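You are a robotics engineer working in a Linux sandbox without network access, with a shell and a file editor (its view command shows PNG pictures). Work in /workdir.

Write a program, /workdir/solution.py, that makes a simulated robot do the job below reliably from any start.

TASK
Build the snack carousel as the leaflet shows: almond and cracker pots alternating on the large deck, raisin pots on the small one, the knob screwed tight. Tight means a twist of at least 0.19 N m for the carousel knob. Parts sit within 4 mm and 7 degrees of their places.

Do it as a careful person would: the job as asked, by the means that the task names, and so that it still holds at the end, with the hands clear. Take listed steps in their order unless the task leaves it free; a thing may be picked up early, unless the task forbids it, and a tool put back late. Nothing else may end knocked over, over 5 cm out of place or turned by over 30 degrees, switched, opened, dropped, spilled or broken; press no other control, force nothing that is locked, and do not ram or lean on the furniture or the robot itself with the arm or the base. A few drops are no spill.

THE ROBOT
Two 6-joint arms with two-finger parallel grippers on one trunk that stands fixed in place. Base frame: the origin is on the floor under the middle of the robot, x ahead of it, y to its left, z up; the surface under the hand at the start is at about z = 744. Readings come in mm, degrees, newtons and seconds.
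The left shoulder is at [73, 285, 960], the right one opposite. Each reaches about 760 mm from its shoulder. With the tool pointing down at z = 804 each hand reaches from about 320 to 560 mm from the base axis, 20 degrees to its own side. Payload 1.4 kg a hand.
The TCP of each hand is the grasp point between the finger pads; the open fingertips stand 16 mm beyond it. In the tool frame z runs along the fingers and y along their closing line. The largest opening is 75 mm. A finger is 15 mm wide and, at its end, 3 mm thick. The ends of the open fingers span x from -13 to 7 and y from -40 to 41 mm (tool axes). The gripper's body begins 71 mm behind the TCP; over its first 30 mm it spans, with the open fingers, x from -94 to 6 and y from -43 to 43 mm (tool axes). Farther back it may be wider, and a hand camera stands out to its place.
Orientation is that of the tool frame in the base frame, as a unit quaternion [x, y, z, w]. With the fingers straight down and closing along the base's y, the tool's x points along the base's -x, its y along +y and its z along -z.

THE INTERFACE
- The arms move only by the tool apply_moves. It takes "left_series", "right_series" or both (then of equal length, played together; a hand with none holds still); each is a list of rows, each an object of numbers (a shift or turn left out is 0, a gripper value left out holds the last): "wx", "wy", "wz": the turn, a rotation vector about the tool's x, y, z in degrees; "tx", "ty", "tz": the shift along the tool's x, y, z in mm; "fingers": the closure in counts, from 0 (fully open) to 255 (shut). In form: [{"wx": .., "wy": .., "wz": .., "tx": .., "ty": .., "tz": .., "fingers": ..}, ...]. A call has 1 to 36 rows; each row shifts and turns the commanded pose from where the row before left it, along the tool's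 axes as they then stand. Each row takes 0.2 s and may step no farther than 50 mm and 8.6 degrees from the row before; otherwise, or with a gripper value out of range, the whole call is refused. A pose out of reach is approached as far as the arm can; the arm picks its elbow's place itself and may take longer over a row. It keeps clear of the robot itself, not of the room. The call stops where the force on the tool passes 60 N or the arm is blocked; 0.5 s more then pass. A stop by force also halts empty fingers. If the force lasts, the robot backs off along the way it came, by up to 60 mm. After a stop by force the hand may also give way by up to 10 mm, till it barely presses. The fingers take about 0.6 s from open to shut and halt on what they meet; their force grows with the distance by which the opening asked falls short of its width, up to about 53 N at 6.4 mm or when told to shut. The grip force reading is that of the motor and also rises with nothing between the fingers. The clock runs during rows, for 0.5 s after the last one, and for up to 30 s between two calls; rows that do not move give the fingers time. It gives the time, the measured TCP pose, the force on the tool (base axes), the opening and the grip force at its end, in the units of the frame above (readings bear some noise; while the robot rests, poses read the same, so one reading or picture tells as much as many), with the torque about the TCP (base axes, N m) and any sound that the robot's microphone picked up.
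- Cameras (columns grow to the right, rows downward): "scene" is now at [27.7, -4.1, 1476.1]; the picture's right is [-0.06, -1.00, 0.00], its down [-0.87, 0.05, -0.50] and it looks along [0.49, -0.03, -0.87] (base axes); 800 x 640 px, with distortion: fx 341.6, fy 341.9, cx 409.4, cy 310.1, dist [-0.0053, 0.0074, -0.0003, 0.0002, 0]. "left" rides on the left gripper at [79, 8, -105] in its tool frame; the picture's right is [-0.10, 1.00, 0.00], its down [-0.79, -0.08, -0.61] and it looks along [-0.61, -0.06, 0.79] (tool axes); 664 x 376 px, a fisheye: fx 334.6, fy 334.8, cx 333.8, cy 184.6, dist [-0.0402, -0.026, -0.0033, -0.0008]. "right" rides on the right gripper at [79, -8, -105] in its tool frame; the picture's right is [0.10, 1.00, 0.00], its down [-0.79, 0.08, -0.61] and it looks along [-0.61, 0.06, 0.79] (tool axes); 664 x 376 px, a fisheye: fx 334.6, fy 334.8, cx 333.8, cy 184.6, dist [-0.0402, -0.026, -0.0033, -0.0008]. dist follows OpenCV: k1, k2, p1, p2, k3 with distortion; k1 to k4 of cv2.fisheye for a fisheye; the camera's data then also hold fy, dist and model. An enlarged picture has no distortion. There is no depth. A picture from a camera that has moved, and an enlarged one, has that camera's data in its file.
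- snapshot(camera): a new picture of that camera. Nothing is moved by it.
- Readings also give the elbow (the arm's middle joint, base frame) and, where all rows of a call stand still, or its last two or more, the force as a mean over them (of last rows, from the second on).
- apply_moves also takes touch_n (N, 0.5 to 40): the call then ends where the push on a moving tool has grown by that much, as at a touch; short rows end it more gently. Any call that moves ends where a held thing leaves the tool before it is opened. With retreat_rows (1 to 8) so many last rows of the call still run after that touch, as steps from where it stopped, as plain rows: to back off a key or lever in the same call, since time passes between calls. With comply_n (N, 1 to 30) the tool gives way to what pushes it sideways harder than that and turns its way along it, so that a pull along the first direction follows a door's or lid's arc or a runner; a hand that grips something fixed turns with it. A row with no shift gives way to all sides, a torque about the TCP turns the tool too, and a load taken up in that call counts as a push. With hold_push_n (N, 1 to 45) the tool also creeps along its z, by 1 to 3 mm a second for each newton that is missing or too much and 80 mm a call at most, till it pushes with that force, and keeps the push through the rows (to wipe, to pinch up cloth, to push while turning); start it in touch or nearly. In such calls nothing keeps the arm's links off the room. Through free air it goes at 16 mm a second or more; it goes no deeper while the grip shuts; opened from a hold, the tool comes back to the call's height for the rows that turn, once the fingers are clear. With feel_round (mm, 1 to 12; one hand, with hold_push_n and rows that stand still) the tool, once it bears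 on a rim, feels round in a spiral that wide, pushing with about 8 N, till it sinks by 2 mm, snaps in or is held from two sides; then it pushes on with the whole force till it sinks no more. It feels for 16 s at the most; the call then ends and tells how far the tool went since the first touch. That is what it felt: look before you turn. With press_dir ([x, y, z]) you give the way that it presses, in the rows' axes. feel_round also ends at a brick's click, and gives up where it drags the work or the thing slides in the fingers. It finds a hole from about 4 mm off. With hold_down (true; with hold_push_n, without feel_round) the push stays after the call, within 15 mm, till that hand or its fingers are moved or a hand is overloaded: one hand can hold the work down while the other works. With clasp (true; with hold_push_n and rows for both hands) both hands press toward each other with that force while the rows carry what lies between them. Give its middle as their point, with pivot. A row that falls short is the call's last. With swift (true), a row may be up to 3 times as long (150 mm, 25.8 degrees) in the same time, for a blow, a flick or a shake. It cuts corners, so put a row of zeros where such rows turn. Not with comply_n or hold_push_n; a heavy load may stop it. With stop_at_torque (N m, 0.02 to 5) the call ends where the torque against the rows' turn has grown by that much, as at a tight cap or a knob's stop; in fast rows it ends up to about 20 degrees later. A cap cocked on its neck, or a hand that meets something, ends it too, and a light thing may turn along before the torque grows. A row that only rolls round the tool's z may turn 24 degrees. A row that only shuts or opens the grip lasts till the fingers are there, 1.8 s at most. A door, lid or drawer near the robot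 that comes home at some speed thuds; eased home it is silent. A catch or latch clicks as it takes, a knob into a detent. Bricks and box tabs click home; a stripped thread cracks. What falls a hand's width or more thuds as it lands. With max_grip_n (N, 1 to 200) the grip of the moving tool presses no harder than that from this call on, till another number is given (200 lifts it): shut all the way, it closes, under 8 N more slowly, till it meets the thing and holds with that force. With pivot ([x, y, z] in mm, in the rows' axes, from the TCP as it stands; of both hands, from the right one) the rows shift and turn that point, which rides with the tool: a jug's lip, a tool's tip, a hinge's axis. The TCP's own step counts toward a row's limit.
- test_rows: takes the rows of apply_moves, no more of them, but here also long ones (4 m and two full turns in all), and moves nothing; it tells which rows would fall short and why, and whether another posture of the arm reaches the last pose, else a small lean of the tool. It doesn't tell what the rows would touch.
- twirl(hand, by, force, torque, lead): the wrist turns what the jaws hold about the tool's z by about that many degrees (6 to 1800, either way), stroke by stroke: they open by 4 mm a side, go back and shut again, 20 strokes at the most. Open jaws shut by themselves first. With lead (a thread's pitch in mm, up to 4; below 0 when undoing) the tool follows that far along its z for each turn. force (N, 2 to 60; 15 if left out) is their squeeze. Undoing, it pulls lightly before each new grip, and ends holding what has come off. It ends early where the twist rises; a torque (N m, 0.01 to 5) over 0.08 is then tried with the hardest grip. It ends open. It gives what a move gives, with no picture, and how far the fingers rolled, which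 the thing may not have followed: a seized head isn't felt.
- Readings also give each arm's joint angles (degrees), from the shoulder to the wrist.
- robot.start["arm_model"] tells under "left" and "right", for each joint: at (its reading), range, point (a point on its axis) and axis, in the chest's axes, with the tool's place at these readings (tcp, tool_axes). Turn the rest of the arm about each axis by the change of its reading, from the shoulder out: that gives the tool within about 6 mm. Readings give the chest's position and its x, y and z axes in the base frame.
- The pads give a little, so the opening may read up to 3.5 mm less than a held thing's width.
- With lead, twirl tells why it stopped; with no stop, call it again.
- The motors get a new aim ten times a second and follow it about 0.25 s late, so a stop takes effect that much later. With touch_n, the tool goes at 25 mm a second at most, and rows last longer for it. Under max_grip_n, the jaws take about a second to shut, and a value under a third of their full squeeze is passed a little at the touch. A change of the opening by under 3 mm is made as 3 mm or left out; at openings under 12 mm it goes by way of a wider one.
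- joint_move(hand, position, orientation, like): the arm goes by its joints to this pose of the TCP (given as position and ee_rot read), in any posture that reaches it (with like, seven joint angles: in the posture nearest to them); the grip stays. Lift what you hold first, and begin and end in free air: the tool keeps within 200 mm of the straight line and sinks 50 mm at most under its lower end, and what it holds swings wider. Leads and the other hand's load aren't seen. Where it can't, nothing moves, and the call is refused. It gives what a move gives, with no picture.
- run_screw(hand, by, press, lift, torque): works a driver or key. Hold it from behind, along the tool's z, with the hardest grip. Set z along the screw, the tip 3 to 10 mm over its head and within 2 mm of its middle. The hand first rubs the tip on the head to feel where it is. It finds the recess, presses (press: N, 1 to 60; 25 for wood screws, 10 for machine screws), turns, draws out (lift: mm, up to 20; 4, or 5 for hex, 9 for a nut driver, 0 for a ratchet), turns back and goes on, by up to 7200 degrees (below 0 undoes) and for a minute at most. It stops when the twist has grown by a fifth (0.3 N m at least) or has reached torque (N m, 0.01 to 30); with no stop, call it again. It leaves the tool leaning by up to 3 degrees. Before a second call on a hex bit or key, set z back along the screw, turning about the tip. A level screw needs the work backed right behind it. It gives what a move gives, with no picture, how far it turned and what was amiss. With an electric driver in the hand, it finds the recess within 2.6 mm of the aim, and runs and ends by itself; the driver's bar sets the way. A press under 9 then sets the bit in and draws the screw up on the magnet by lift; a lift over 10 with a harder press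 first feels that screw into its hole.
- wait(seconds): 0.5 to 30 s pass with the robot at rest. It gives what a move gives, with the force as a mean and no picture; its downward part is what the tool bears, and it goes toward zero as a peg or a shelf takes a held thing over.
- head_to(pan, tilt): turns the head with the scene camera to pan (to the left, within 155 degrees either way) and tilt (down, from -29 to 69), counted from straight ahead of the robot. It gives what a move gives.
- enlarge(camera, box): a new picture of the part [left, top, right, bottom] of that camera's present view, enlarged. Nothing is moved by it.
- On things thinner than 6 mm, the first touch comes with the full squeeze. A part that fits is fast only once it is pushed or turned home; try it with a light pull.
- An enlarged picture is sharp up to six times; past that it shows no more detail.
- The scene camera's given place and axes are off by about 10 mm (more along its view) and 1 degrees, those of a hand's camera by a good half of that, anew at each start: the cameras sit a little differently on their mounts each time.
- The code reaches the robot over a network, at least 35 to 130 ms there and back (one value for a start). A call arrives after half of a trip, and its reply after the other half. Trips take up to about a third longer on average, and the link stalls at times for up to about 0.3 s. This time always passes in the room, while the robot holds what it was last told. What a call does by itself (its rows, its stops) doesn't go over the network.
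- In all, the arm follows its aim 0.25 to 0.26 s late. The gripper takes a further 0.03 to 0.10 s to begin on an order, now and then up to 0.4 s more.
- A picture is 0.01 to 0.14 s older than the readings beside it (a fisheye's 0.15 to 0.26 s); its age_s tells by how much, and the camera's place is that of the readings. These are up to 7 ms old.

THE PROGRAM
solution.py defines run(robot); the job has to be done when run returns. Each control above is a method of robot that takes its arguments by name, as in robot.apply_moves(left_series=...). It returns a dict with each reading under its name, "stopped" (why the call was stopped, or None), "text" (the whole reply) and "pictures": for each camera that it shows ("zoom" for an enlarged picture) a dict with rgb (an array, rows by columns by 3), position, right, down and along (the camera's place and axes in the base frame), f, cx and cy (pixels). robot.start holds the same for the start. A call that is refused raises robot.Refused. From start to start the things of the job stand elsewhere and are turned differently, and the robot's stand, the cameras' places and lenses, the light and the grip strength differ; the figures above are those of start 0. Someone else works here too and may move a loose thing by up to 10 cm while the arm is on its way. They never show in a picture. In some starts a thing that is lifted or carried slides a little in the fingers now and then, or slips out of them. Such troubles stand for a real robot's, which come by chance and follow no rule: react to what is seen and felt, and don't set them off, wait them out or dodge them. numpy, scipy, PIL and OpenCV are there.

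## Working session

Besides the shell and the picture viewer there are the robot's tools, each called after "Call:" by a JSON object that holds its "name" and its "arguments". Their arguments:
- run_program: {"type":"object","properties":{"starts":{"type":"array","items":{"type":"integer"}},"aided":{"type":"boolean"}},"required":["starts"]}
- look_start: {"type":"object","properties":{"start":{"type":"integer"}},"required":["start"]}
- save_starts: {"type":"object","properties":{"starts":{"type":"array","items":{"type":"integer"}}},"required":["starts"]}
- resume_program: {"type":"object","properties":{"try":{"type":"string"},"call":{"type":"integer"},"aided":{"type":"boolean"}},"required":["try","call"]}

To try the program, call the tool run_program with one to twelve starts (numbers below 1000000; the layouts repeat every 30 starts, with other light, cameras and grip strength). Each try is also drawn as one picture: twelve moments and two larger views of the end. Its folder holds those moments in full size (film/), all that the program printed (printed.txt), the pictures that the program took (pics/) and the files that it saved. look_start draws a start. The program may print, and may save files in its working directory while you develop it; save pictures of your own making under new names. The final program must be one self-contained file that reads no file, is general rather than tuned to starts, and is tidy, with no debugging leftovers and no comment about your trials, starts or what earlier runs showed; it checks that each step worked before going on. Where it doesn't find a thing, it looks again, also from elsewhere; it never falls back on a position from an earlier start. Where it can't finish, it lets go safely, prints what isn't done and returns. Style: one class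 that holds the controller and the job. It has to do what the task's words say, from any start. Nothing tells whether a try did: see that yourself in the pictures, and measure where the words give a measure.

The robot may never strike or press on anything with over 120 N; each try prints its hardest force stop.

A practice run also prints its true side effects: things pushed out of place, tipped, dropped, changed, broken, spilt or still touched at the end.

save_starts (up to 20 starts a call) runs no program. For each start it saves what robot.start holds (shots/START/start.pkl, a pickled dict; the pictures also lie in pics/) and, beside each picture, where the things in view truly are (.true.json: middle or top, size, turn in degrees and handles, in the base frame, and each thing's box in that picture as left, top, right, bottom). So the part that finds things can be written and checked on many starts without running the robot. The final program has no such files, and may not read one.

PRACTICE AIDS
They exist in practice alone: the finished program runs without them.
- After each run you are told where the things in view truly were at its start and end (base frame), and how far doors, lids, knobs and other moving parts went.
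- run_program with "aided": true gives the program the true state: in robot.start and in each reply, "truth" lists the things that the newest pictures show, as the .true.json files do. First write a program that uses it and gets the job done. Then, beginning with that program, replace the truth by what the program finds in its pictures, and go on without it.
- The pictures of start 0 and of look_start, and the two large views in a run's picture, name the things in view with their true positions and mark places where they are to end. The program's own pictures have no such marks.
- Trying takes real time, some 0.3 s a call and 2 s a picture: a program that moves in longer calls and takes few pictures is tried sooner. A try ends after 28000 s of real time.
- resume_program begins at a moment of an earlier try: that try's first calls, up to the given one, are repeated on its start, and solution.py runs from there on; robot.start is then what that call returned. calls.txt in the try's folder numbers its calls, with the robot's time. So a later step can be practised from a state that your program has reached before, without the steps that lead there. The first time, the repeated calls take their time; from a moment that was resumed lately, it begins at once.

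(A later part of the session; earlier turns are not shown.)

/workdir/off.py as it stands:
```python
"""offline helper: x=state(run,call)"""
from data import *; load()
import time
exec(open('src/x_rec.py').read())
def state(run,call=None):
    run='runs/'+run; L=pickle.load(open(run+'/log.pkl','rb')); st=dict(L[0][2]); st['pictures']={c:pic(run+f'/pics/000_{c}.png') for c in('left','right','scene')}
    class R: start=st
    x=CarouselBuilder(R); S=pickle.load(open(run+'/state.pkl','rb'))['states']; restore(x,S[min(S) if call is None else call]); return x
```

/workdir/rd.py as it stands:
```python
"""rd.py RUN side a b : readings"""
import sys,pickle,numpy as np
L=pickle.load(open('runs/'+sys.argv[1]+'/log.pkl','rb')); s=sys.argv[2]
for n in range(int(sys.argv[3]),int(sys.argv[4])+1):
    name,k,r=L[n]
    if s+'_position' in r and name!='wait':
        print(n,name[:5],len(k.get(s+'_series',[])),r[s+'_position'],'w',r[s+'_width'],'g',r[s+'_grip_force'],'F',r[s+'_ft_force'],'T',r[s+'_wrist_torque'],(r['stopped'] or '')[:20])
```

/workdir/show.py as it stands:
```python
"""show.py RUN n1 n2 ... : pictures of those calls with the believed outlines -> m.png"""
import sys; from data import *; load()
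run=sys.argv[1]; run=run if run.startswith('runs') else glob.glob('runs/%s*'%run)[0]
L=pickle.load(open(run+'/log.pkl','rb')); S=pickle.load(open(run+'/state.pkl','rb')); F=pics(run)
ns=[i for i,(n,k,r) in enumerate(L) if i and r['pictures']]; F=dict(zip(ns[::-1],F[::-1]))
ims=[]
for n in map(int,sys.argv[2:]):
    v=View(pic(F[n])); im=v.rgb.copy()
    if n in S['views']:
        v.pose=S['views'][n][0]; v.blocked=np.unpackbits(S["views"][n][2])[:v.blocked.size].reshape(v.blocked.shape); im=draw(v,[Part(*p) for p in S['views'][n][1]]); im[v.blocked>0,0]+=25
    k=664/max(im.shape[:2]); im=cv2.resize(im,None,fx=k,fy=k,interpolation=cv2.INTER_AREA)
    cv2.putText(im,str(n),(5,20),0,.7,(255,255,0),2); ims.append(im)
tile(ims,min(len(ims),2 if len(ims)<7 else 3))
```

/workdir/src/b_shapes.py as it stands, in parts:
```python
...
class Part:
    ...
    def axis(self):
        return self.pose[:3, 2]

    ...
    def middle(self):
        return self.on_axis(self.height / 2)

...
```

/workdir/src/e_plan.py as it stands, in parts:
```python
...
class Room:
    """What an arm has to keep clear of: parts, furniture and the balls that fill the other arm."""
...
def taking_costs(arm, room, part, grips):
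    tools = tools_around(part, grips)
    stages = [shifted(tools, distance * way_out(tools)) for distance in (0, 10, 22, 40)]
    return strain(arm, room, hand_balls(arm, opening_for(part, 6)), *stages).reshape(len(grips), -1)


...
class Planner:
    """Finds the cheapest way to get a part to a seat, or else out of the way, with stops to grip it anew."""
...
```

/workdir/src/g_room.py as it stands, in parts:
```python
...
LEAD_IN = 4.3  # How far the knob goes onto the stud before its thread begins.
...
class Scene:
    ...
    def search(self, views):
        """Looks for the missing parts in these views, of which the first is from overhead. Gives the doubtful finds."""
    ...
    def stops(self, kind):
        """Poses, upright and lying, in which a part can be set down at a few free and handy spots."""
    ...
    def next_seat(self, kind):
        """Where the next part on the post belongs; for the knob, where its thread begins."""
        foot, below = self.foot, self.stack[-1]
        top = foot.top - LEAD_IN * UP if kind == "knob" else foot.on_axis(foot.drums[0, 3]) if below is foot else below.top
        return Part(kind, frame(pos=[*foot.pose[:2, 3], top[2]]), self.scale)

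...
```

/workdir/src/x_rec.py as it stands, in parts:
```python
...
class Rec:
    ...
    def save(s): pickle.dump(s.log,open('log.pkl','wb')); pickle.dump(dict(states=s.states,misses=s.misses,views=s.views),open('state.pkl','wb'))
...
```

```bash
cd /workdir && export OMP_NUM_THREADS=1 OPENBLAS_NUM_THREADS=1 && cat > t83.py <<'E'
from off import *
x=state('021_start83',712); S=x.scene
knob=[p for p in S.loose if p.kind=='knob'][0]; print(knob.middle,knob.tilt,knob.lowest,S.scale,S.foot.top, S.furniture.wall)
seat=S.next_seat('knob'); stops=S.stops('knob'); room=Room(S.parts,S.furniture)
print([(s.middle.round(),round(s.tilt)) for s in stops])
P=Planner(x.arms,room,stops,seat,LEAD_IN)
leans=np.arange(-175,181,5)
def show(n,c): 
    c=c.reshape(len(leans),-1).min(1); print(n,' '.join('%d:%.1f'%(l,v) for l,v in zip(leans,c) if np.isfinite(v)))
for a in x.arms:
    show(a.side+' seat',P.onward[a]); show(a.side+' take',taking_costs(a,room,knob,P.grips).min(1))
for s,c in zip(stops,P.stop_costs):
    for a in x.arms: show('%s %s %s'%(a.side,s.middle.round(),s.axis.round(1)),c[a])
E
python3 t83.py 2>&1 | cut -c1-330
```

```text
[ 516.5 -499.7  758.2] 171.59353684783667 736.6596567921391 0.9943833547563304 [468.2  76.  925.9] -605
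[(array([ 450., -280.,  769.]), 0), (array([ 450., -280.,  768.]), 90), (array([ 450., -280.,  768.]), 90), (array([ 450., -280.,  768.]), 90), (array([ 450., -280.,  768.]), 90), (array([ 450., -280.,  768.]), 90), (array([ 450., -280.,  768.]), 90), (array([ 450., -280.,  768.]), 90), (array([ 450., -280.,  768.]), 90), (array
left seat -95:1.0 -90:0.4 -85:0.4 -80:0.4 -75:0.4 -70:0.4 -65:0.4 -60:0.4 -55:0.4 -50:0.4 -45:0.4 -40:0.4 -35:0.4 -30:0.4 -25:0.5 -20:0.7 10:1.7 15:0.9 20:0.6 25:0.6 30:0.5 35:0.5 40:0.5 45:0.5 50:0.4 55:0.5 60:0.6 65:0.9 70:1.6 75:8.0
left take 
right seat -95:0.6 -90:0.4 -85:0.4 -80:0.4 -75:0.4 -70:0.4 -65:0.4 -60:0.4 -55:0.4 -50:0.4 -45:0.4 -40:0.5 -35:0.6 35:0.9 40:0.9 45:0.7 50:0.6 55:0.7 60:0.7 65:1.0 70:2.0
right take -155:2.1 -150:8.8 140:1.4 145:1.3
left [ 450. -280.  769.] [0. 0. 1.] -60:2.4
right [ 450. -280.  769.] [0. 0. 1.] -60:1.7 -55:0.5 -50:0.4 -45:0.4 -40:0.4 -35:0.4 -30:0.4 -25:0.4 -20:0.4 -15:0.4 -10:0.4 -5:0.4 0:0.4 5:0.4 10:0.4 15:0.4 20:0.4 25:0.4 30:0.4 35:0.4 40:0.4 45:0.7 50:2.4
left [ 450. -280.  768.] [1. 0. 0.] 
right [ 450. -280.  768.] [1. 0. 0.] -145:0.8 -140:0.6 -135:0.6 -130:0.6 -125:0.6 -120:0.5 -115:0.5 -110:0.5 -105:0.5 -100:0.5 -95:0.5 -90:0.6 -85:0.6 -80:0.7 -75:1.0
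left [ 450. -280.  768.] [0.7 0.7 0. ] 
right [ 450. -280.  768.] [0.7 0.7 0. ] -145:0.8 -140:0.6 -135:0.6 -130:0.6 -125:0.6 -120:0.6 -115:0.5 -110:0.5 -105:0.5 -100:0.5 -95:0.5 -90:0.5 -85:0.6 -80:0.6 -75:0.6 -70:0.8 -65:1.0 -60:1.4
left [ 450. -280.  768.] [0. 1. 0.] 35:3.8
right [ 450. -280.  768.] [0. 1. 0.] -145:6.2 -140:1.0 -135:0.8 -130:0.7 -125:0.6 -120:0.6 -115:0.6 -110:0.6 -105:0.6 -100:0.5 -95:0.5 -90:0.5 -85:0.5 -80:0.5 -75:0.5 -70:0.6 -65:0.6 -60:0.6 -55:0.6 -50:0.9 -45:1.7 45:1.9 50:1.1 55:0.9 60:0.7 65:0.7 70:0.6 75:0.6 80:0.6 85:0.6 90:0.5 95:0.5 100:0.5 105:0.5 110:0.5 115:0.6 120:0.
left [ 450. -280.  768.] [-0.7  0.7  0. ] 35:1.7
right [ 450. -280.  768.] [-0.7  0.7  0. ] -85:2.7 -80:2.4 -75:2.3 -70:2.2 -65:2.0 -60:1.9 -55:2.3 -50:2.9 -45:4.2 35:0.8 40:0.6 45:0.6 50:0.6 55:0.6 60:0.6 65:0.5 70:0.5 75:0.5 80:0.5 85:0.5 90:0.5 95:0.6 100:0.6 105:0.6 110:0.7 115:0.8 120:1.0 125:1.5
left [ 450. -280.  768.] [-1.  0.  0.] 
right [ 450. -280.  768.] [-1.  0.  0.] 30:7.2 35:0.8 40:0.6 45:0.6 50:0.6 55:0.6 60:0.5 65:0.5 70:0.5 75:0.5 80:0.5 85:0.5 90:0.5 95:0.6 100:0.6 105:0.8 110:1.9
left [ 450. -280.  768.] [-0.7 -0.7  0. ] 
right [ 450. -280.  768.] [-0.7 -0.7  0. ] 35:0.8 40:0.6 45:0.6 50:0.6 55:0.6 60:0.6 65:0.5 70:0.5 75:0.5 80:0.5 85:0.5 90:0.5 95:0.6 100:0.6 105:0.6 110:0.7 115:0.9 120:1.1 125:2.2
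left [ 450. -280.  768.] [-0. -1.  0.] 
right [ 450. -280.  768.] [-0. -1.  0.] -135:1.3 -130:0.9 -125:0.8 -120:0.7 -115:0.7 -110:0.6 -105:0.6 -100:0.6 -95:0.6 -90:0.5 -85:0.5 -80:0.5 -75:0.5 -70:0.6 -65:0.6 -60:0.6 -55:0.6 -50:0.7 -45:1.7 35:9.0 40:1.1 45:0.8 50:0.7 55:0.7 60:0.6 65:0.6 70:0.6 75:0.6 80:0.5 85:0.5 90:0.5 95:0.5 100:0.5 105:0.5 110:0.6 115:0.6 120:0.6
left [ 450. -280.  768.] [ 0.7 -0.7  0. ] 
right [ 450. -280.  768.] [ 0.7 -0.7  0. ] -145:0.8 -140:0.6 -135:0.6 -130:0.6 -125:0.6 -120:0.6 -115:0.6 -110:0.5 -105:0.5 -100:0.5 -95:0.5 -90:0.5 -85:0.6 -80:0.6 -75:0.6 -70:0.7 -65:0.9 -60:1.1 -55:1.8 105:3.0 110:2.8 115:2.9 120:4.2
left [ 400. -130.  769.] [0. 0. 1.] -80:1.4 -75:0.7 -70:0.5 -65:0.5 -60:0.4 -55:0.4 -50:0.4 -45:0.4 -40:0.4 -35:0.5 -30:0.5 -25:0.6 -20:2.0 15:1.5 20:1.3 25:1.1 30:0.8 35:0.7 40:0.7 45:0.7 50:1.0 55:3.1
right [ 400. -130.  769.] [0. 0. 1.] -75:2.2 -70:0.8 -65:0.5 -60:0.4 -55:0.4 -50:0.4 -45:0.4 -40:0.4 -35:0.4 -30:0.4 -25:0.4 -20:0.4 -15:0.4 -10:0.4 -5:0.4 0:0.4 5:0.4 10:0.4 15:0.4 20:0.4 25:0.4 30:0.4 35:0.4 40:0.4 45:0.6 50:0.7 55:2.9
left [340. -20. 760.] [0. 0. 1.] -65:1.1 -60:0.6 -55:0.4 -50:0.4 -45:0.4 -40:0.4 -35:0.4 -30:0.4 -25:0.4 -20:0.4 -15:0.4 -10:0.4 -5:0.5 0:0.5 5:0.5 10:0.5 15:0.4 20:0.4 25:0.4 30:0.4 35:0.5 40:0.6 45:0.9 50:3.1
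right [340. -20. 760.] [0. 0. 1.] -65:1.2 -60:0.6 -55:0.4 -50:0.4 -45:0.4 -40:0.4 -35:0.4 -30:0.4 -25:0.4 -20:0.4 -15:0.6 -10:0.7 -5:0.6 0:0.4 5:0.4 10:0.4 15:0.4 20:0.4 25:0.4 30:0.4 35:0.4 40:0.5 45:0.7 50:2.5
```

```bash
cd /workdir && python3 - <<'E'
from PIL import Image
im=Image.open('shots/83/pics/000_scene.png') if __import__('os').path.exists('shots/83/pics/000_scene.png') else None
import glob; print(glob.glob('shots/83/*'), glob.glob('shots/83/pics/*'))
fs=sorted(glob.glob('runs/021_start83/pics/*zoom.png'))[-3:]; print(fs)
ims=[Image.open(f) for f in fs]; w,h=ims[0].size
M=Image.new('RGB',(2*w,h)); [M.paste(i,(k*w,0)) for k,i in enumerate(ims[1:])]; M.resize((1400,int(700*h/w))).save('m.png')
E
```

```text
['shots/83/start.pkl', 'shots/83/pics'] ['shots/83/pics/000_scene.png', 'shots/83/pics/000_left.json', 'shots/83/pics/000_left.png', 'shots/83/pics/000_scene.json', 'shots/83/pics/000_scene.true.json', 'shots/83/pics/000_right.true.json', 'shots/83/pics/000_right.png', 'shots/83/pics/000_left.true.json', 'shots/83/pics/000_right.json']
['runs/021_start83/pics/787_zoom.png', 'runs/021_start83/pics/788_zoom.png', 'runs/021_start83/pics/789_zoom.png']
```

View /workdir/m.png

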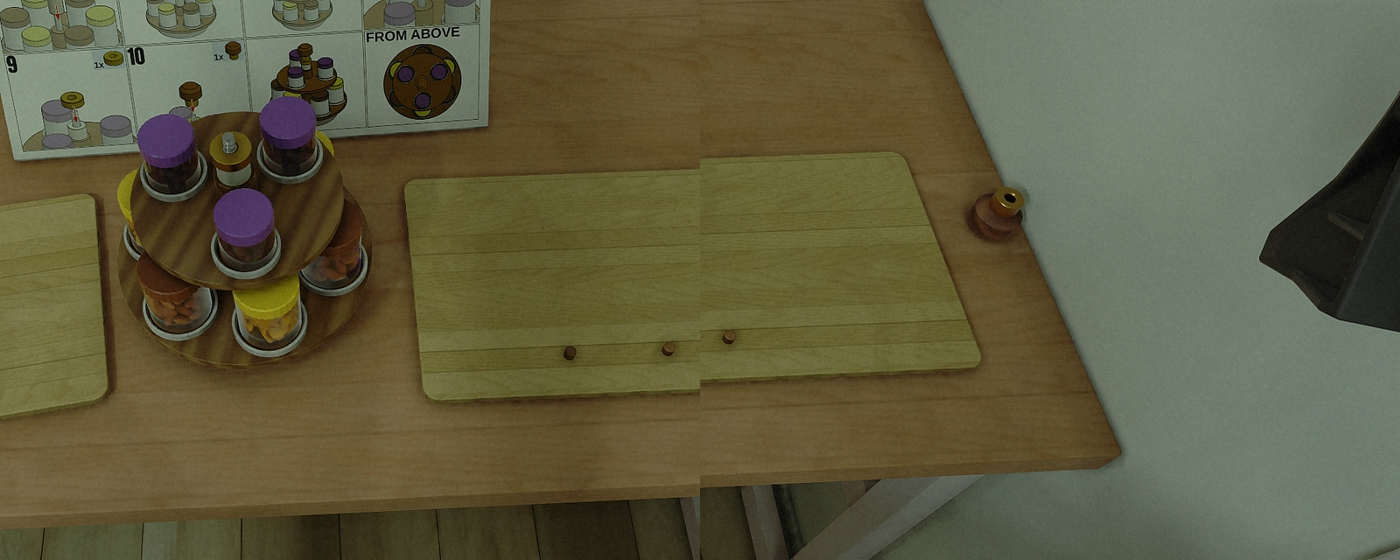

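```bash
cd /workdir && sed -n '1,32p;211,262p' runs/021_start83/printed.txt | cut -c1-150; grep closed runs/021_start*/printed.txt | awk '{split($3,a,"/"); printf "%.1f ", a[1]-a[2]}'
```

```text
  find foot 0.70/0*
  find large deck 0.93/0*
  find small deck 0.84/0*
  find raisin pot 1.01/0* 1.02/0* 1.02/0*
  find cracker pot 0.72/0 1.02/0* 0.53/0
  find almond pot 0.93/0* 0.91/0* 0.90/0*
calib 7 8 0.9915348089422125
calib 11 19 0.9938343536092428
  find raisin pot 1.03/0* 1.01/0* 0.98/18*
  find cracker pot 0.88/16* 0.96/0* 0.89/90*
  find almond pot 0.91/0* 0.91/0* 0.80/9 0.55/178 0.65/11 0.56/85
  find bearing 0.80/0
  find long spacer 0.75/0
  find short spacer 0.70/0
  find knob 0.68/180
  find collar 0.87/0*
  find almond pot 0.80/9* 0.56/85
  find bearing 0.80/0*
  find long spacer 0.74/0* 0.63/0
  find short spacer 0.70/0
  find knob 0.68/180
  find short spacer 0.70/0*
  find knob 0.68/180*
  find almond pot 0.89/0*
  find bearing 0.80/0
  find bearing 
  find long spacer 0.59/0
  find long spacer 
  find short spacer 0.84/0
  find short spacer 
  find knob 0.85/180
  find bearing 0.80/0*
STEP pot 0 call 493 t 981.1
 plan left raisin pot [342.  11. 763.] tilt 0 lean -25 hold 0 cost 3.0 take 2.3 stops 0 seat
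   see 496 + raisin pot 0.25/1.00 [ 0.6 -0.2  1.4] low 0.25 raisin pot
   lost raisin pot [341.5  10.8 762.9]
Trouble (pot): something is not where it was
STEP pot 1 call 496 t 989.1
   see 505 + cracker pot 0.76/0.39 [ 1.3 -0.  -0.1] 
   see 508 + cracker pot 0.79/0.61 [-1.4 -0.3 -0.7] 
   see 511 + cracker pot 0.72/0.28 [1.6 0.5 1.1] 
   see 514 + cracker pot 0.85/0.52 [-0.3  0.  -0.1] 
   see 517 + cracker pot 0.80/0.60 [0.8 0.7 0.9] 
  find raisin pot 1.03/89*
 plan right raisin pot [ 459. -316.  772.] tilt 0 lean -25 hold 0 cost 3.5 take 2.8 stops 0 seat
   see 520 + raisin pot 0.87/1.00 [-2.5 -0.9 -1.1] 
  closed 38.4/39.8 [-0.5  0.  -0.1]
   see 532 + small deck 0.84/0.98 [ 0.4 -0.1  0.1] 
   see 529 + foot 0.61/0.05 [ 0.5 -0.5  0.3] 
   hold 532+0.72/0.6 529+0.78/0.6 [ 0.3  0.2 -0.1] [-0.4  0.2  0.3]
   peck [-0.6 -0.5] [-0.7 -0.1 -6.2]
   turn 28 of 58 share -0.3 [-0.5 -0.7  0.9]
   see 542 + raisin pot 0.87/0.95 [ 3.9 -0.1  1.6] 
   sits 0.87 off 1.3 tilt 0.7
STEP pot 0 call 542 t 1066.7
 plan left raisin pot [331.  10. 760.] tilt 90 lean 35 hold 0 cost 3.4 take 2.6 stops 0 seat
   see 546 + raisin pot 0.92/1.00 [ 0.6  0.3 -1.4] low 0.57 raisin pot
  closed 38.4/39.8 [-0.1 -1.7  0.2]
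   see 557 + raisin pot 0.00/0.00 [-1.   0.5 -1.9] 
   see 554 + foot 0.60/0.18 [ 0.1 -0.7 -0.1] 
   hold 557+0.48/0.3 554+0.86/0.6 [-0.9 -0.3 -5.7] [ -0.3 -11.6  -0.1]
   see 565 + raisin pot 0.00/0.00 [-0.   0.6 -0.1] 
   see 562 + foot 0.60/0.18 [-0.6 -0.2 -0.2] 
   hold 565+0.70/0.4 562+0.75/0.6 [ 1.4 -0.4  7. ] [-0.6 16.2 -0. ]
   see 573 + raisin pot 0.00/0.00 [-0.1 -0.4 -0.2] 
   see 570 + foot 0.55/0.18 [0.3 0.1 0.3] 
   hold 573+0.62/0.3 570+0.78/0.6 [-1.1  0.2 -3.9] [ 0.3 -8.5  0.4]
   peck [-0.7  0.4] [-1.1  0.  -6.1]
   turn 134 of 135 share 0.0 [-1.7  0.3  0.5]
   see 582 + raisin pot 0.88/1.00 [ 0.6  0.4 -0.6] 
   sits 0.88 off 0.6 tilt 1.8
STEP pot 0 call 582 t 1148.3
 plan right raisin pot [ 409. -387.  770.] tilt 16 lean 10 hold 0 cost 3.7 take 2.7 stops 0 seat
   see 587 + raisin pot 0.73/1.00 [ 1.9 -1.9  0.4] 
  closed 43.3/39.8 [ 0.8 -0.1  0.8]
Trouble (pot): the fingers missed the raisin pot
STEP pot 1 call 591 t 1168.5
   see 600 + collar 0.90/1.00 [-0.5  0.5 -0.2] 
   see 604 + collar 0.82/1.00 [-0.5  1.  -0. ] 
   see 607 + collar 0.88/1.00 [0.8 0.1 0.8] 
   see 610 + collar 0.86/1.00 [-0.7 -0.3 -0.6] 
   see 613 + collar 0.85/1.00 [ 1.1 -1.2  0.7] 
  find raisin pot 1.18/0*
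 plan right raisin pot [ 408. -385.  772.] tilt 0 lean -25 hold 0 cost 3.7 take 3.1 stops 0 seat
-2.2 -0.9 -0.6 -0.7 -0.7 -0.9 -0.7 -1.1 -0.9 -1.4 -1.6 -0.9 -1.0 -1.0 -1.6 -0.8 -1.5 -2.2 -0.8 -1.5 -0.9 -0.6 -0.6 -0.9 -0.9 -1.1 -1.3 -1.5 -0.9 -0.9 -0.9 -1.3 -1.6 -1.0 -1.6 -0.7 -0.8 -0.9 -0.8 -0.9 -0.8 -0.8 -1.0 -0.8 -0.8 -1.1 -1.1 -0.9 -1.1 -0.7 -0.7 -0.8 -0.1 -1.4 -0.8 -0.9 -0.5 -0.9 -0.5 -0.9 -0.8 -0.8 -0.5 -0.7 -1.0 -0.7 -1.1 -0.4 -1.0 -2.5 -0.8 -1.4 -1.0 -0.5 -1.4 -1.4 -1.4 -1.6 -1.2 -1.6 -1.4 -1.1 -1.4 -1.4 3.5 -1.4 -1.6 -1.3 -0.3 -0.9 -0.8 -0.7 -0.8 -0.5 -0.8 -0.9 -1.0 -0.7 -1.5 -0.8 -0.7 -0.3 -1.5 -0.7 -1.6 -1.4 
```

```bash
cd /workdir && sed -n '33,211p' runs/021_start83/printed.txt | grep "STEP\|raisin\|plan\|route\|!!" | cut -c1-150
```

```text
STEP bearing 0 call 140 t 300.1
 plan left bearing [351.  24. 746.] tilt 0 lean -55 hold 3 cost 5.7 take 4.2 stops 0 seat
STEP large deck 0 call 187 t 398.4
 plan right raisin pot [455. -37. 763.] tilt 0 lean 0 hold 0 cost 6.7 take 1.4 stops 1 (array([340.,  10., 763.]), array([0., 0., 1.]))
   see 215 + raisin pot 0.26/1.00 [-0.1  0.   0.6] low 0.26 raisin pot
 plan right long spacer [510. -40. 759.] tilt 0 lean 0 hold 0 cost 7.0 take 1.6 stops 1 (array([ 400., -220.,  769.]), array([0., 0., 1.]))
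 plan left large deck [436. 306. 768.] tilt 0 lean 30 hold 0 cost 4.2 take 2.6 stops 0 seat
   see 266 + foot 0.60/0.20 [-0.3  0.2  0.9] low 0.41 raisin pot
STEP pot 0 call 266 t 538.5
 plan right almond pot [ 465. -175.  779.] tilt 0 lean 0 hold 0 cost 2.3 take 1.8 stops 0 seat
   see 281 + foot 0.84/0.44 [0.7 0.2 1.3] low 0.15 raisin pot
   see 278 + foot 0.58/0.31 [1.1 0.1 0.4] low 0.25 raisin pot
STEP pot 0 call 290 t 594.9
 plan right cracker pot [462. -97. 779.] tilt 0 lean 0 hold 0 cost 2.3 take 1.7 stops 0 seat
   route gap 22 slack 3.0 [18.5 17. ]
   see 305 + foot 0.82/0.40 [-0.8 -0.4 -0.2] low 0.18 raisin pot
STEP pot 0 call 316 t 645.6
 plan right almond pot [533. -94. 779.] tilt 0 lean 5 hold 0 cost 2.6 take 2.1 stops 0 seat
   see 330 + foot 0.85/0.33 [-0.3 -0.5  0.1] low 0.27 raisin pot
STEP pot 0 call 341 t 691.2
 plan right cracker pot [ 593. -243.  775.] tilt 16 lean -40 hold 0 cost 3.7 take 3.3 stops 0 seat
   see 355 + foot 0.84/0.26 [ 0.6 -0.1  0.1] low 0.22 raisin pot
STEP pot 0 call 364 t 738.9
 plan right almond pot [ 547. -327.  779.] tilt 0 lean 0 hold 0 cost 3.0 take 2.4 stops 0 seat
   see 368 + almond pot 0.84/1.00 [-1.2 -0.4 -1. ] low 0.47 raisin pot
   see 380 + foot 0.84/0.28 [-0.1 -0.2 -0.3] low 0.28 raisin pot
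   see 377 + cracker pot 0.88/0.49 [-0.2 -0.5 -0.2] low 0.42 raisin pot
STEP pot 0 call 390 t 788.0
 plan left cracker pot [ 317. -216.  764.] tilt 90 lean -80 hold 0 cost 4.8 take 3.7 stops 0 seat
   see 407 + raisin pot 0.00/0.00 [-0.3  0.7 -0.6] low 0.19 raisin pot
STEP long spacer 0 call 416 t 842.0
 plan right long spacer [ 403. -223.  769.] tilt 0 lean -50 hold 0 cost 4.1 take 3.3 stops 0 seat
   see 420 + long spacer 0.87/1.00 [1.9 2.  1.1] low 0.49 raisin pot
   see 437 + almond pot 0.81/0.37 [0.  0.1 0.1] low 0.18 raisin pot
   see 455 + foot 0.73/0.20 [-1.4  0.5 -0.3] low 0.51 raisin pot
   see 458 + foot 0.70/0.21 [1.3 0.2 1. ] low 0.37 raisin pot
STEP small deck 0 call 462 t 922.1
 plan left small deck [412. 549. 766.] tilt 0 lean -20 hold 1 cost 4.5 take 3.7 stops 0 seat
   see 477 + raisin pot 0.00/0.00 [ 0.4 -0.5  1.8] 
   see 480 + raisin pot 0.00/0.00 [-1.2  1.2 -1.3] 
STEP pot 0 call 493 t 981.1
```

```bash
cd /workdir && grep -A14 "STEP large deck" runs/021_start83/printed.txt | cut -c1-150; python3 rd.py 021_start83 right 188 216; python3 show.py 021_start83 191 199 203 207 211 215 2>&1 | tail -3
```

```text
STEP large deck 0 call 187 t 398.4
 plan right raisin pot [455. -37. 763.] tilt 0 lean 0 hold 0 cost 6.7 take 1.4 stops 1 (array([340.,  10., 763.]), array([0., 0., 1.]))
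   see 191 + cracker pot 0.71/0.97 [ 1.5 -1.5 -1.3] 
  closed 38.4/39.8 [ 0.9 -0.6  0.3]
   see 201 + short spacer 0.89/1.00 [ 0.3  1.1 -0.1] 
   hold 201+0.78/0.7 [-11.5   0.1   5.4] [  0.1 -30.    0.1]
   see 205 + short spacer 0.86/1.00 [-0.7  0.1 -0.8] 
   hold 205+0.75/0.7 [-5.   0.1 -2.7] [  0.1 -16.8  -0. ]
   see 209 + short spacer 0.77/1.00 [-1.5 -1.  -0.7] 
   hold 209+0.73/0.7 [ 0.  -0.   0.2] [-0.   0.5 -0. ]
   see 215 + raisin pot 0.26/1.00 [-0.1  0.   0.6] low 0.26 raisin pot
 plan right long spacer [510. -40. 759.] tilt 0 lean 0 hold 0 cost 7.0 take 1.6 stops 1 (array([ 400., -220.,  769.]), array([0., 0., 1.]))
   see 218 + long spacer 0.90/1.00 [ 4.9 -0.1  0.3] low 0.50 almond pot
  closed 22.9/23.9 [ 1.  -1.3 -1.5]
   see 226 + cracker pot 0.84/1.00 [-1.   0.6 -1.3] 
188 apply 0 [230.8, -339.9, 1175.5] w 75.0 g 0.1 F [0.0, 0.2, 0.4] T [0.01, 0.0, 0.01] 
189 apply 24 [463.6, -33.8, 824.5] w 52.1 g 0.0 F [0.6, 0.9, 1.5] T [0.01, 0.01, 0.0] 
192 apply 4 [464.6, -35.5, 804.1] w 52.1 g 0.1 F [0.0, 1.3, 0.4] T [0.0, 0.01, -0.05] 
193 apply 6 [466.9, -38.1, 779.7] w 52.1 g 0.1 F [-3.9, -1.8, 1.2] T [0.0, -0.01, -0.01] 
194 apply 1 [467.9, -37.2, 783.1] w 52.1 g 0.0 F [-1.4, -1.1, -0.2] T [0.01, -0.01, 0.01] 
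195 apply 1 [467.1, -35.4, 782.3] w 52.1 g 0.1 F [0.7, -0.3, -0.3] T [-0.04, -0.02, 0.0] 
196 apply 7 [466.9, -35.6, 782.9] w 38.4 g 19.2 F [1.6, 0.5, -0.3] T [-0.02, 0.0, 0.01] 
197 apply 10 [467.0, -37.6, 863.1] w 38.4 g 19.1 F [-0.3, -0.2, -1.6] T [0.01, -0.01, 0.03] 
198 apply 10 [345.8, 12.5, 802.2] w 38.4 g 19.1 F [-1.0, -1.5, -0.7] T [0.06, 0.01, 0.01] 
199 apply 1 [347.2, 13.9, 801.5] w 38.4 g 19.5 F [-0.9, -1.2, 0.6] T [0.02, 0.01, 0.01] 
202 apply 7 [342.4, 12.1, 811.0] w 38.4 g 20.1 F [0.0, 0.0, 0.9] T [-0.02, 0.04, 0.0] 
203 apply 1 [342.7, 14.0, 808.3] w 38.4 g 19.5 F [-0.9, -2.6, 1.4] T [0.0, -0.01, -0.01] 
206 apply 5 [338.1, 13.2, 806.2] w 38.4 g 18.5 F [-0.8, -2.5, 0.2] T [0.01, 0.06, 0.0] 
207 apply 1 [337.5, 13.4, 804.4] w 38.4 g 19.5 F [-0.3, -1.3, 1.1] T [-0.07, 0.06, 0.02] 
210 apply 7 [337.9, 12.9, 786.0] w 38.4 g 19.7 F [-0.4, 0.8, 0.4] T [0.0, 0.01, 0.0] 
211 apply 4 [338.0, 12.4, 784.3] w 38.4 g 19.4 F [-1.2, -1.0, 0.0] T [0.05, -0.02, 0.03] 
212 apply 3 [337.8, 12.3, 783.2] w 49.6 g 0.0 F [1.0, 0.7, -0.6] T [-0.01, -0.01, 0.02] 
213 apply 5 [333.1, 17.8, 811.6] w 49.6 g 0.0 F [1.3, 0.8, -0.8] T [0.0, 0.0, 0.03] 
216 apply 11 [521.5, -36.4, 813.0] w 37.6 g 0.0 F [1.3, 0.9, 0.0] T [-0.03, -0.02, -0.01] 
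    v=View(pic(F[n])); im=v.rgb.copy()
               ~^^^
KeyError: 199
```

```bash
cd /workdir && python3 show.py 021_start83 191 201 205 209 215 2>&1 | tail -3; grep -h "hold " runs/021_start*/printed.txt | awk '{print}' | python3 -c "
import sys,re
for l in sys.stdin:
    v=[[float(t) for t in g.split()] for g in re.findall(r'\[(.*?)\]',l)]
    if max(map(abs,v[0]))>3.5 or max(map(abs,v[1]))>5: print(l.rstrip())"
```

```text
 plan left bearing [ 375. -189.  754.] tilt 0 lean -55 hold 3 cost 6.3 take 4.8 stops 0 seatTraceback (most recent call last):
  File "<string>", line 4, in <module>
    v=[[float(t) for t in g.split()] for g in re.findall(r'\[(.*?)\]',l)]
        ~~~~~^^^
ValueError: could not convert string to float: '420.,'
```

View /workdir/m.png

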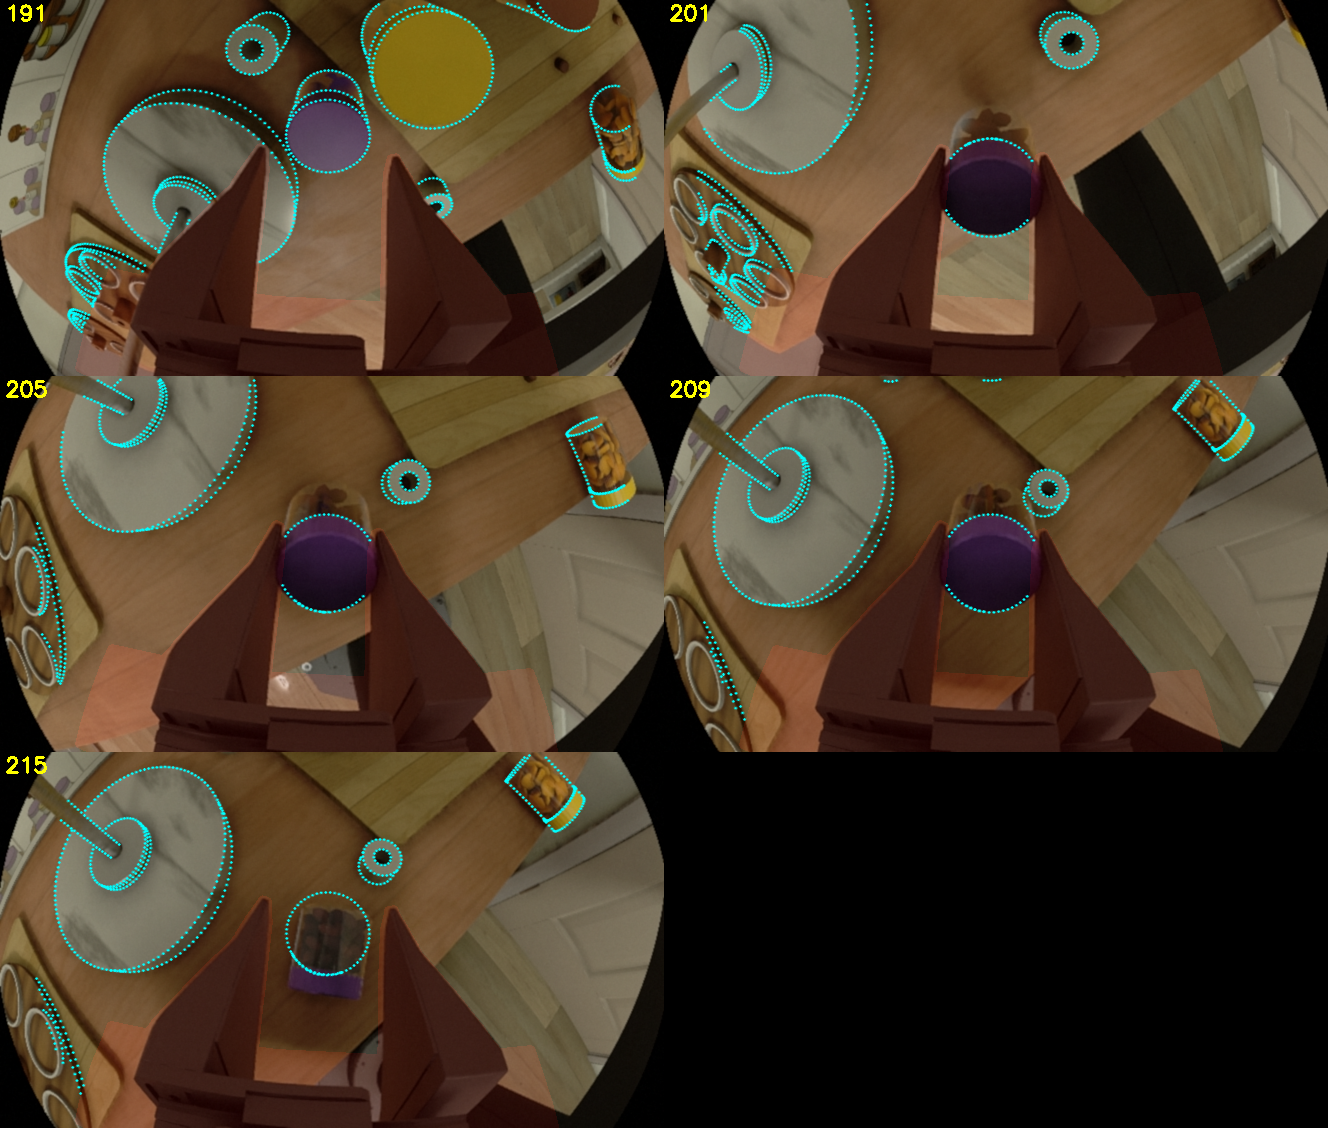

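```bash
cd /workdir && cat > bigs.py <<'E'
import sys,re,glob
for f in sorted(glob.glob('runs/'+sys.argv[1]+'/printed.txt')):
    for l in open(f):
        if l.startswith(' plan'): plan=' '.join(l.split('[')[0].split()[1:])+' '+re.search(r'tilt \S+ lean \S+ hold \S+',l)[0]
        if l.startswith('   hold '):
            v=[[float(t) for t in g.split()] for g in re.findall(r'\[(.*?)\]',l)]
            if max(map(abs,v[0]))>3.5 or max(map(abs,v[1][:2]))>5: print(f[5:-12],plan,l.rstrip())
E
python3 bigs.py '021*'; grep -c "^   hold" runs/021*/printed.txt;  python3 show.py 021_start83 554 557 562 565 570 573
```

```text
021_start60 left large deck tilt 0 lean 30 hold 0    hold 147+0.75/0.7 150+0.85/1.0 144+0.89/0.6 [-1.8 -0.   0.2] [ 5.4 -0.  -9. ]
021_start66 right almond pot tilt 0 lean 15 hold 0    hold 162+0.66/0.7 159-0.31/0.7 [1.4 0.1 0.5] [-0.  -5.2  1.1]
021_start70 right almond pot tilt 18 lean -50 hold 0    hold 147+0.80/0.6 [-8.3  0.1  9.5] [-0.4 -2.9  0.3]
021_start70 right almond pot tilt 0 lean -40 hold 0    hold 398+0.74/0.5 395+0.84/0.6 [ 0.6 -0.  -4. ] [ 0.   0.2 -0.1]
021_start70 right raisin pot tilt 0 lean -60 hold 1    hold 556+0.74/0.4 553+0.76/0.5 [-1.3 -0.3 -6.3] [-0.1 -0.7  0.1]
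021_start76 right almond pot tilt 48 lean -75 hold 0    hold 313+0.67/0.5 310+0.64/0.6 [-1.   0.2  1.2] [-0.2  6.7 -0.5]
021_start76 right raisin pot tilt 0 lean 20 hold 0    hold 460+0.75/0.3 457+0.82/0.6 [ 4.  -0.1 -8.6] [ 0.1 -0.6  0.1]
021_start80 left bearing tilt 0 lean -55 hold 3    hold 180+0.78/0.5 183+0.76/0.8 177+0.73/0.8 [-5.1  0.4  8.1] [ 0.2 -0.3  0.2]
021_start83 right raisin pot tilt 0 lean 0 hold 0    hold 201+0.78/0.7 [-11.5   0.1   5.4] [  0.1 -30.    0.1]
021_start83 right raisin pot tilt 0 lean 0 hold 0    hold 205+0.75/0.7 [-5.   0.1 -2.7] [  0.1 -16.8  -0. ]
021_start83 left raisin pot tilt 90 lean 35 hold 0    hold 557+0.48/0.3 554+0.86/0.6 [-0.9 -0.3 -5.7] [ -0.3 -11.6  -0.1]
021_start83 left raisin pot tilt 90 lean 35 hold 0    hold 565+0.70/0.4 562+0.75/0.6 [ 1.4 -0.4  7. ] [-0.6 16.2 -0. ]
021_start83 left raisin pot tilt 90 lean 35 hold 0    hold 573+0.62/0.3 570+0.78/0.6 [-1.1  0.2 -3.9] [ 0.3 -8.5  0.4]
021_start86 right raisin pot tilt 93 lean -75 hold 0    hold 496+0.76/0.3 493+0.72/0.5 [ 3.3  0.4 -3.4] [  1.  -11.8  -0.4]
runs/021_start60/printed.txt:17
runs/021_start66/printed.txt:17
runs/021_start70/printed.txt:18
runs/021_start76/printed.txt:17
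runs/021_start80/printed.txt:1
runs/021_start83/printed.txt:21
runs/021_start86/printed.txt:19
```

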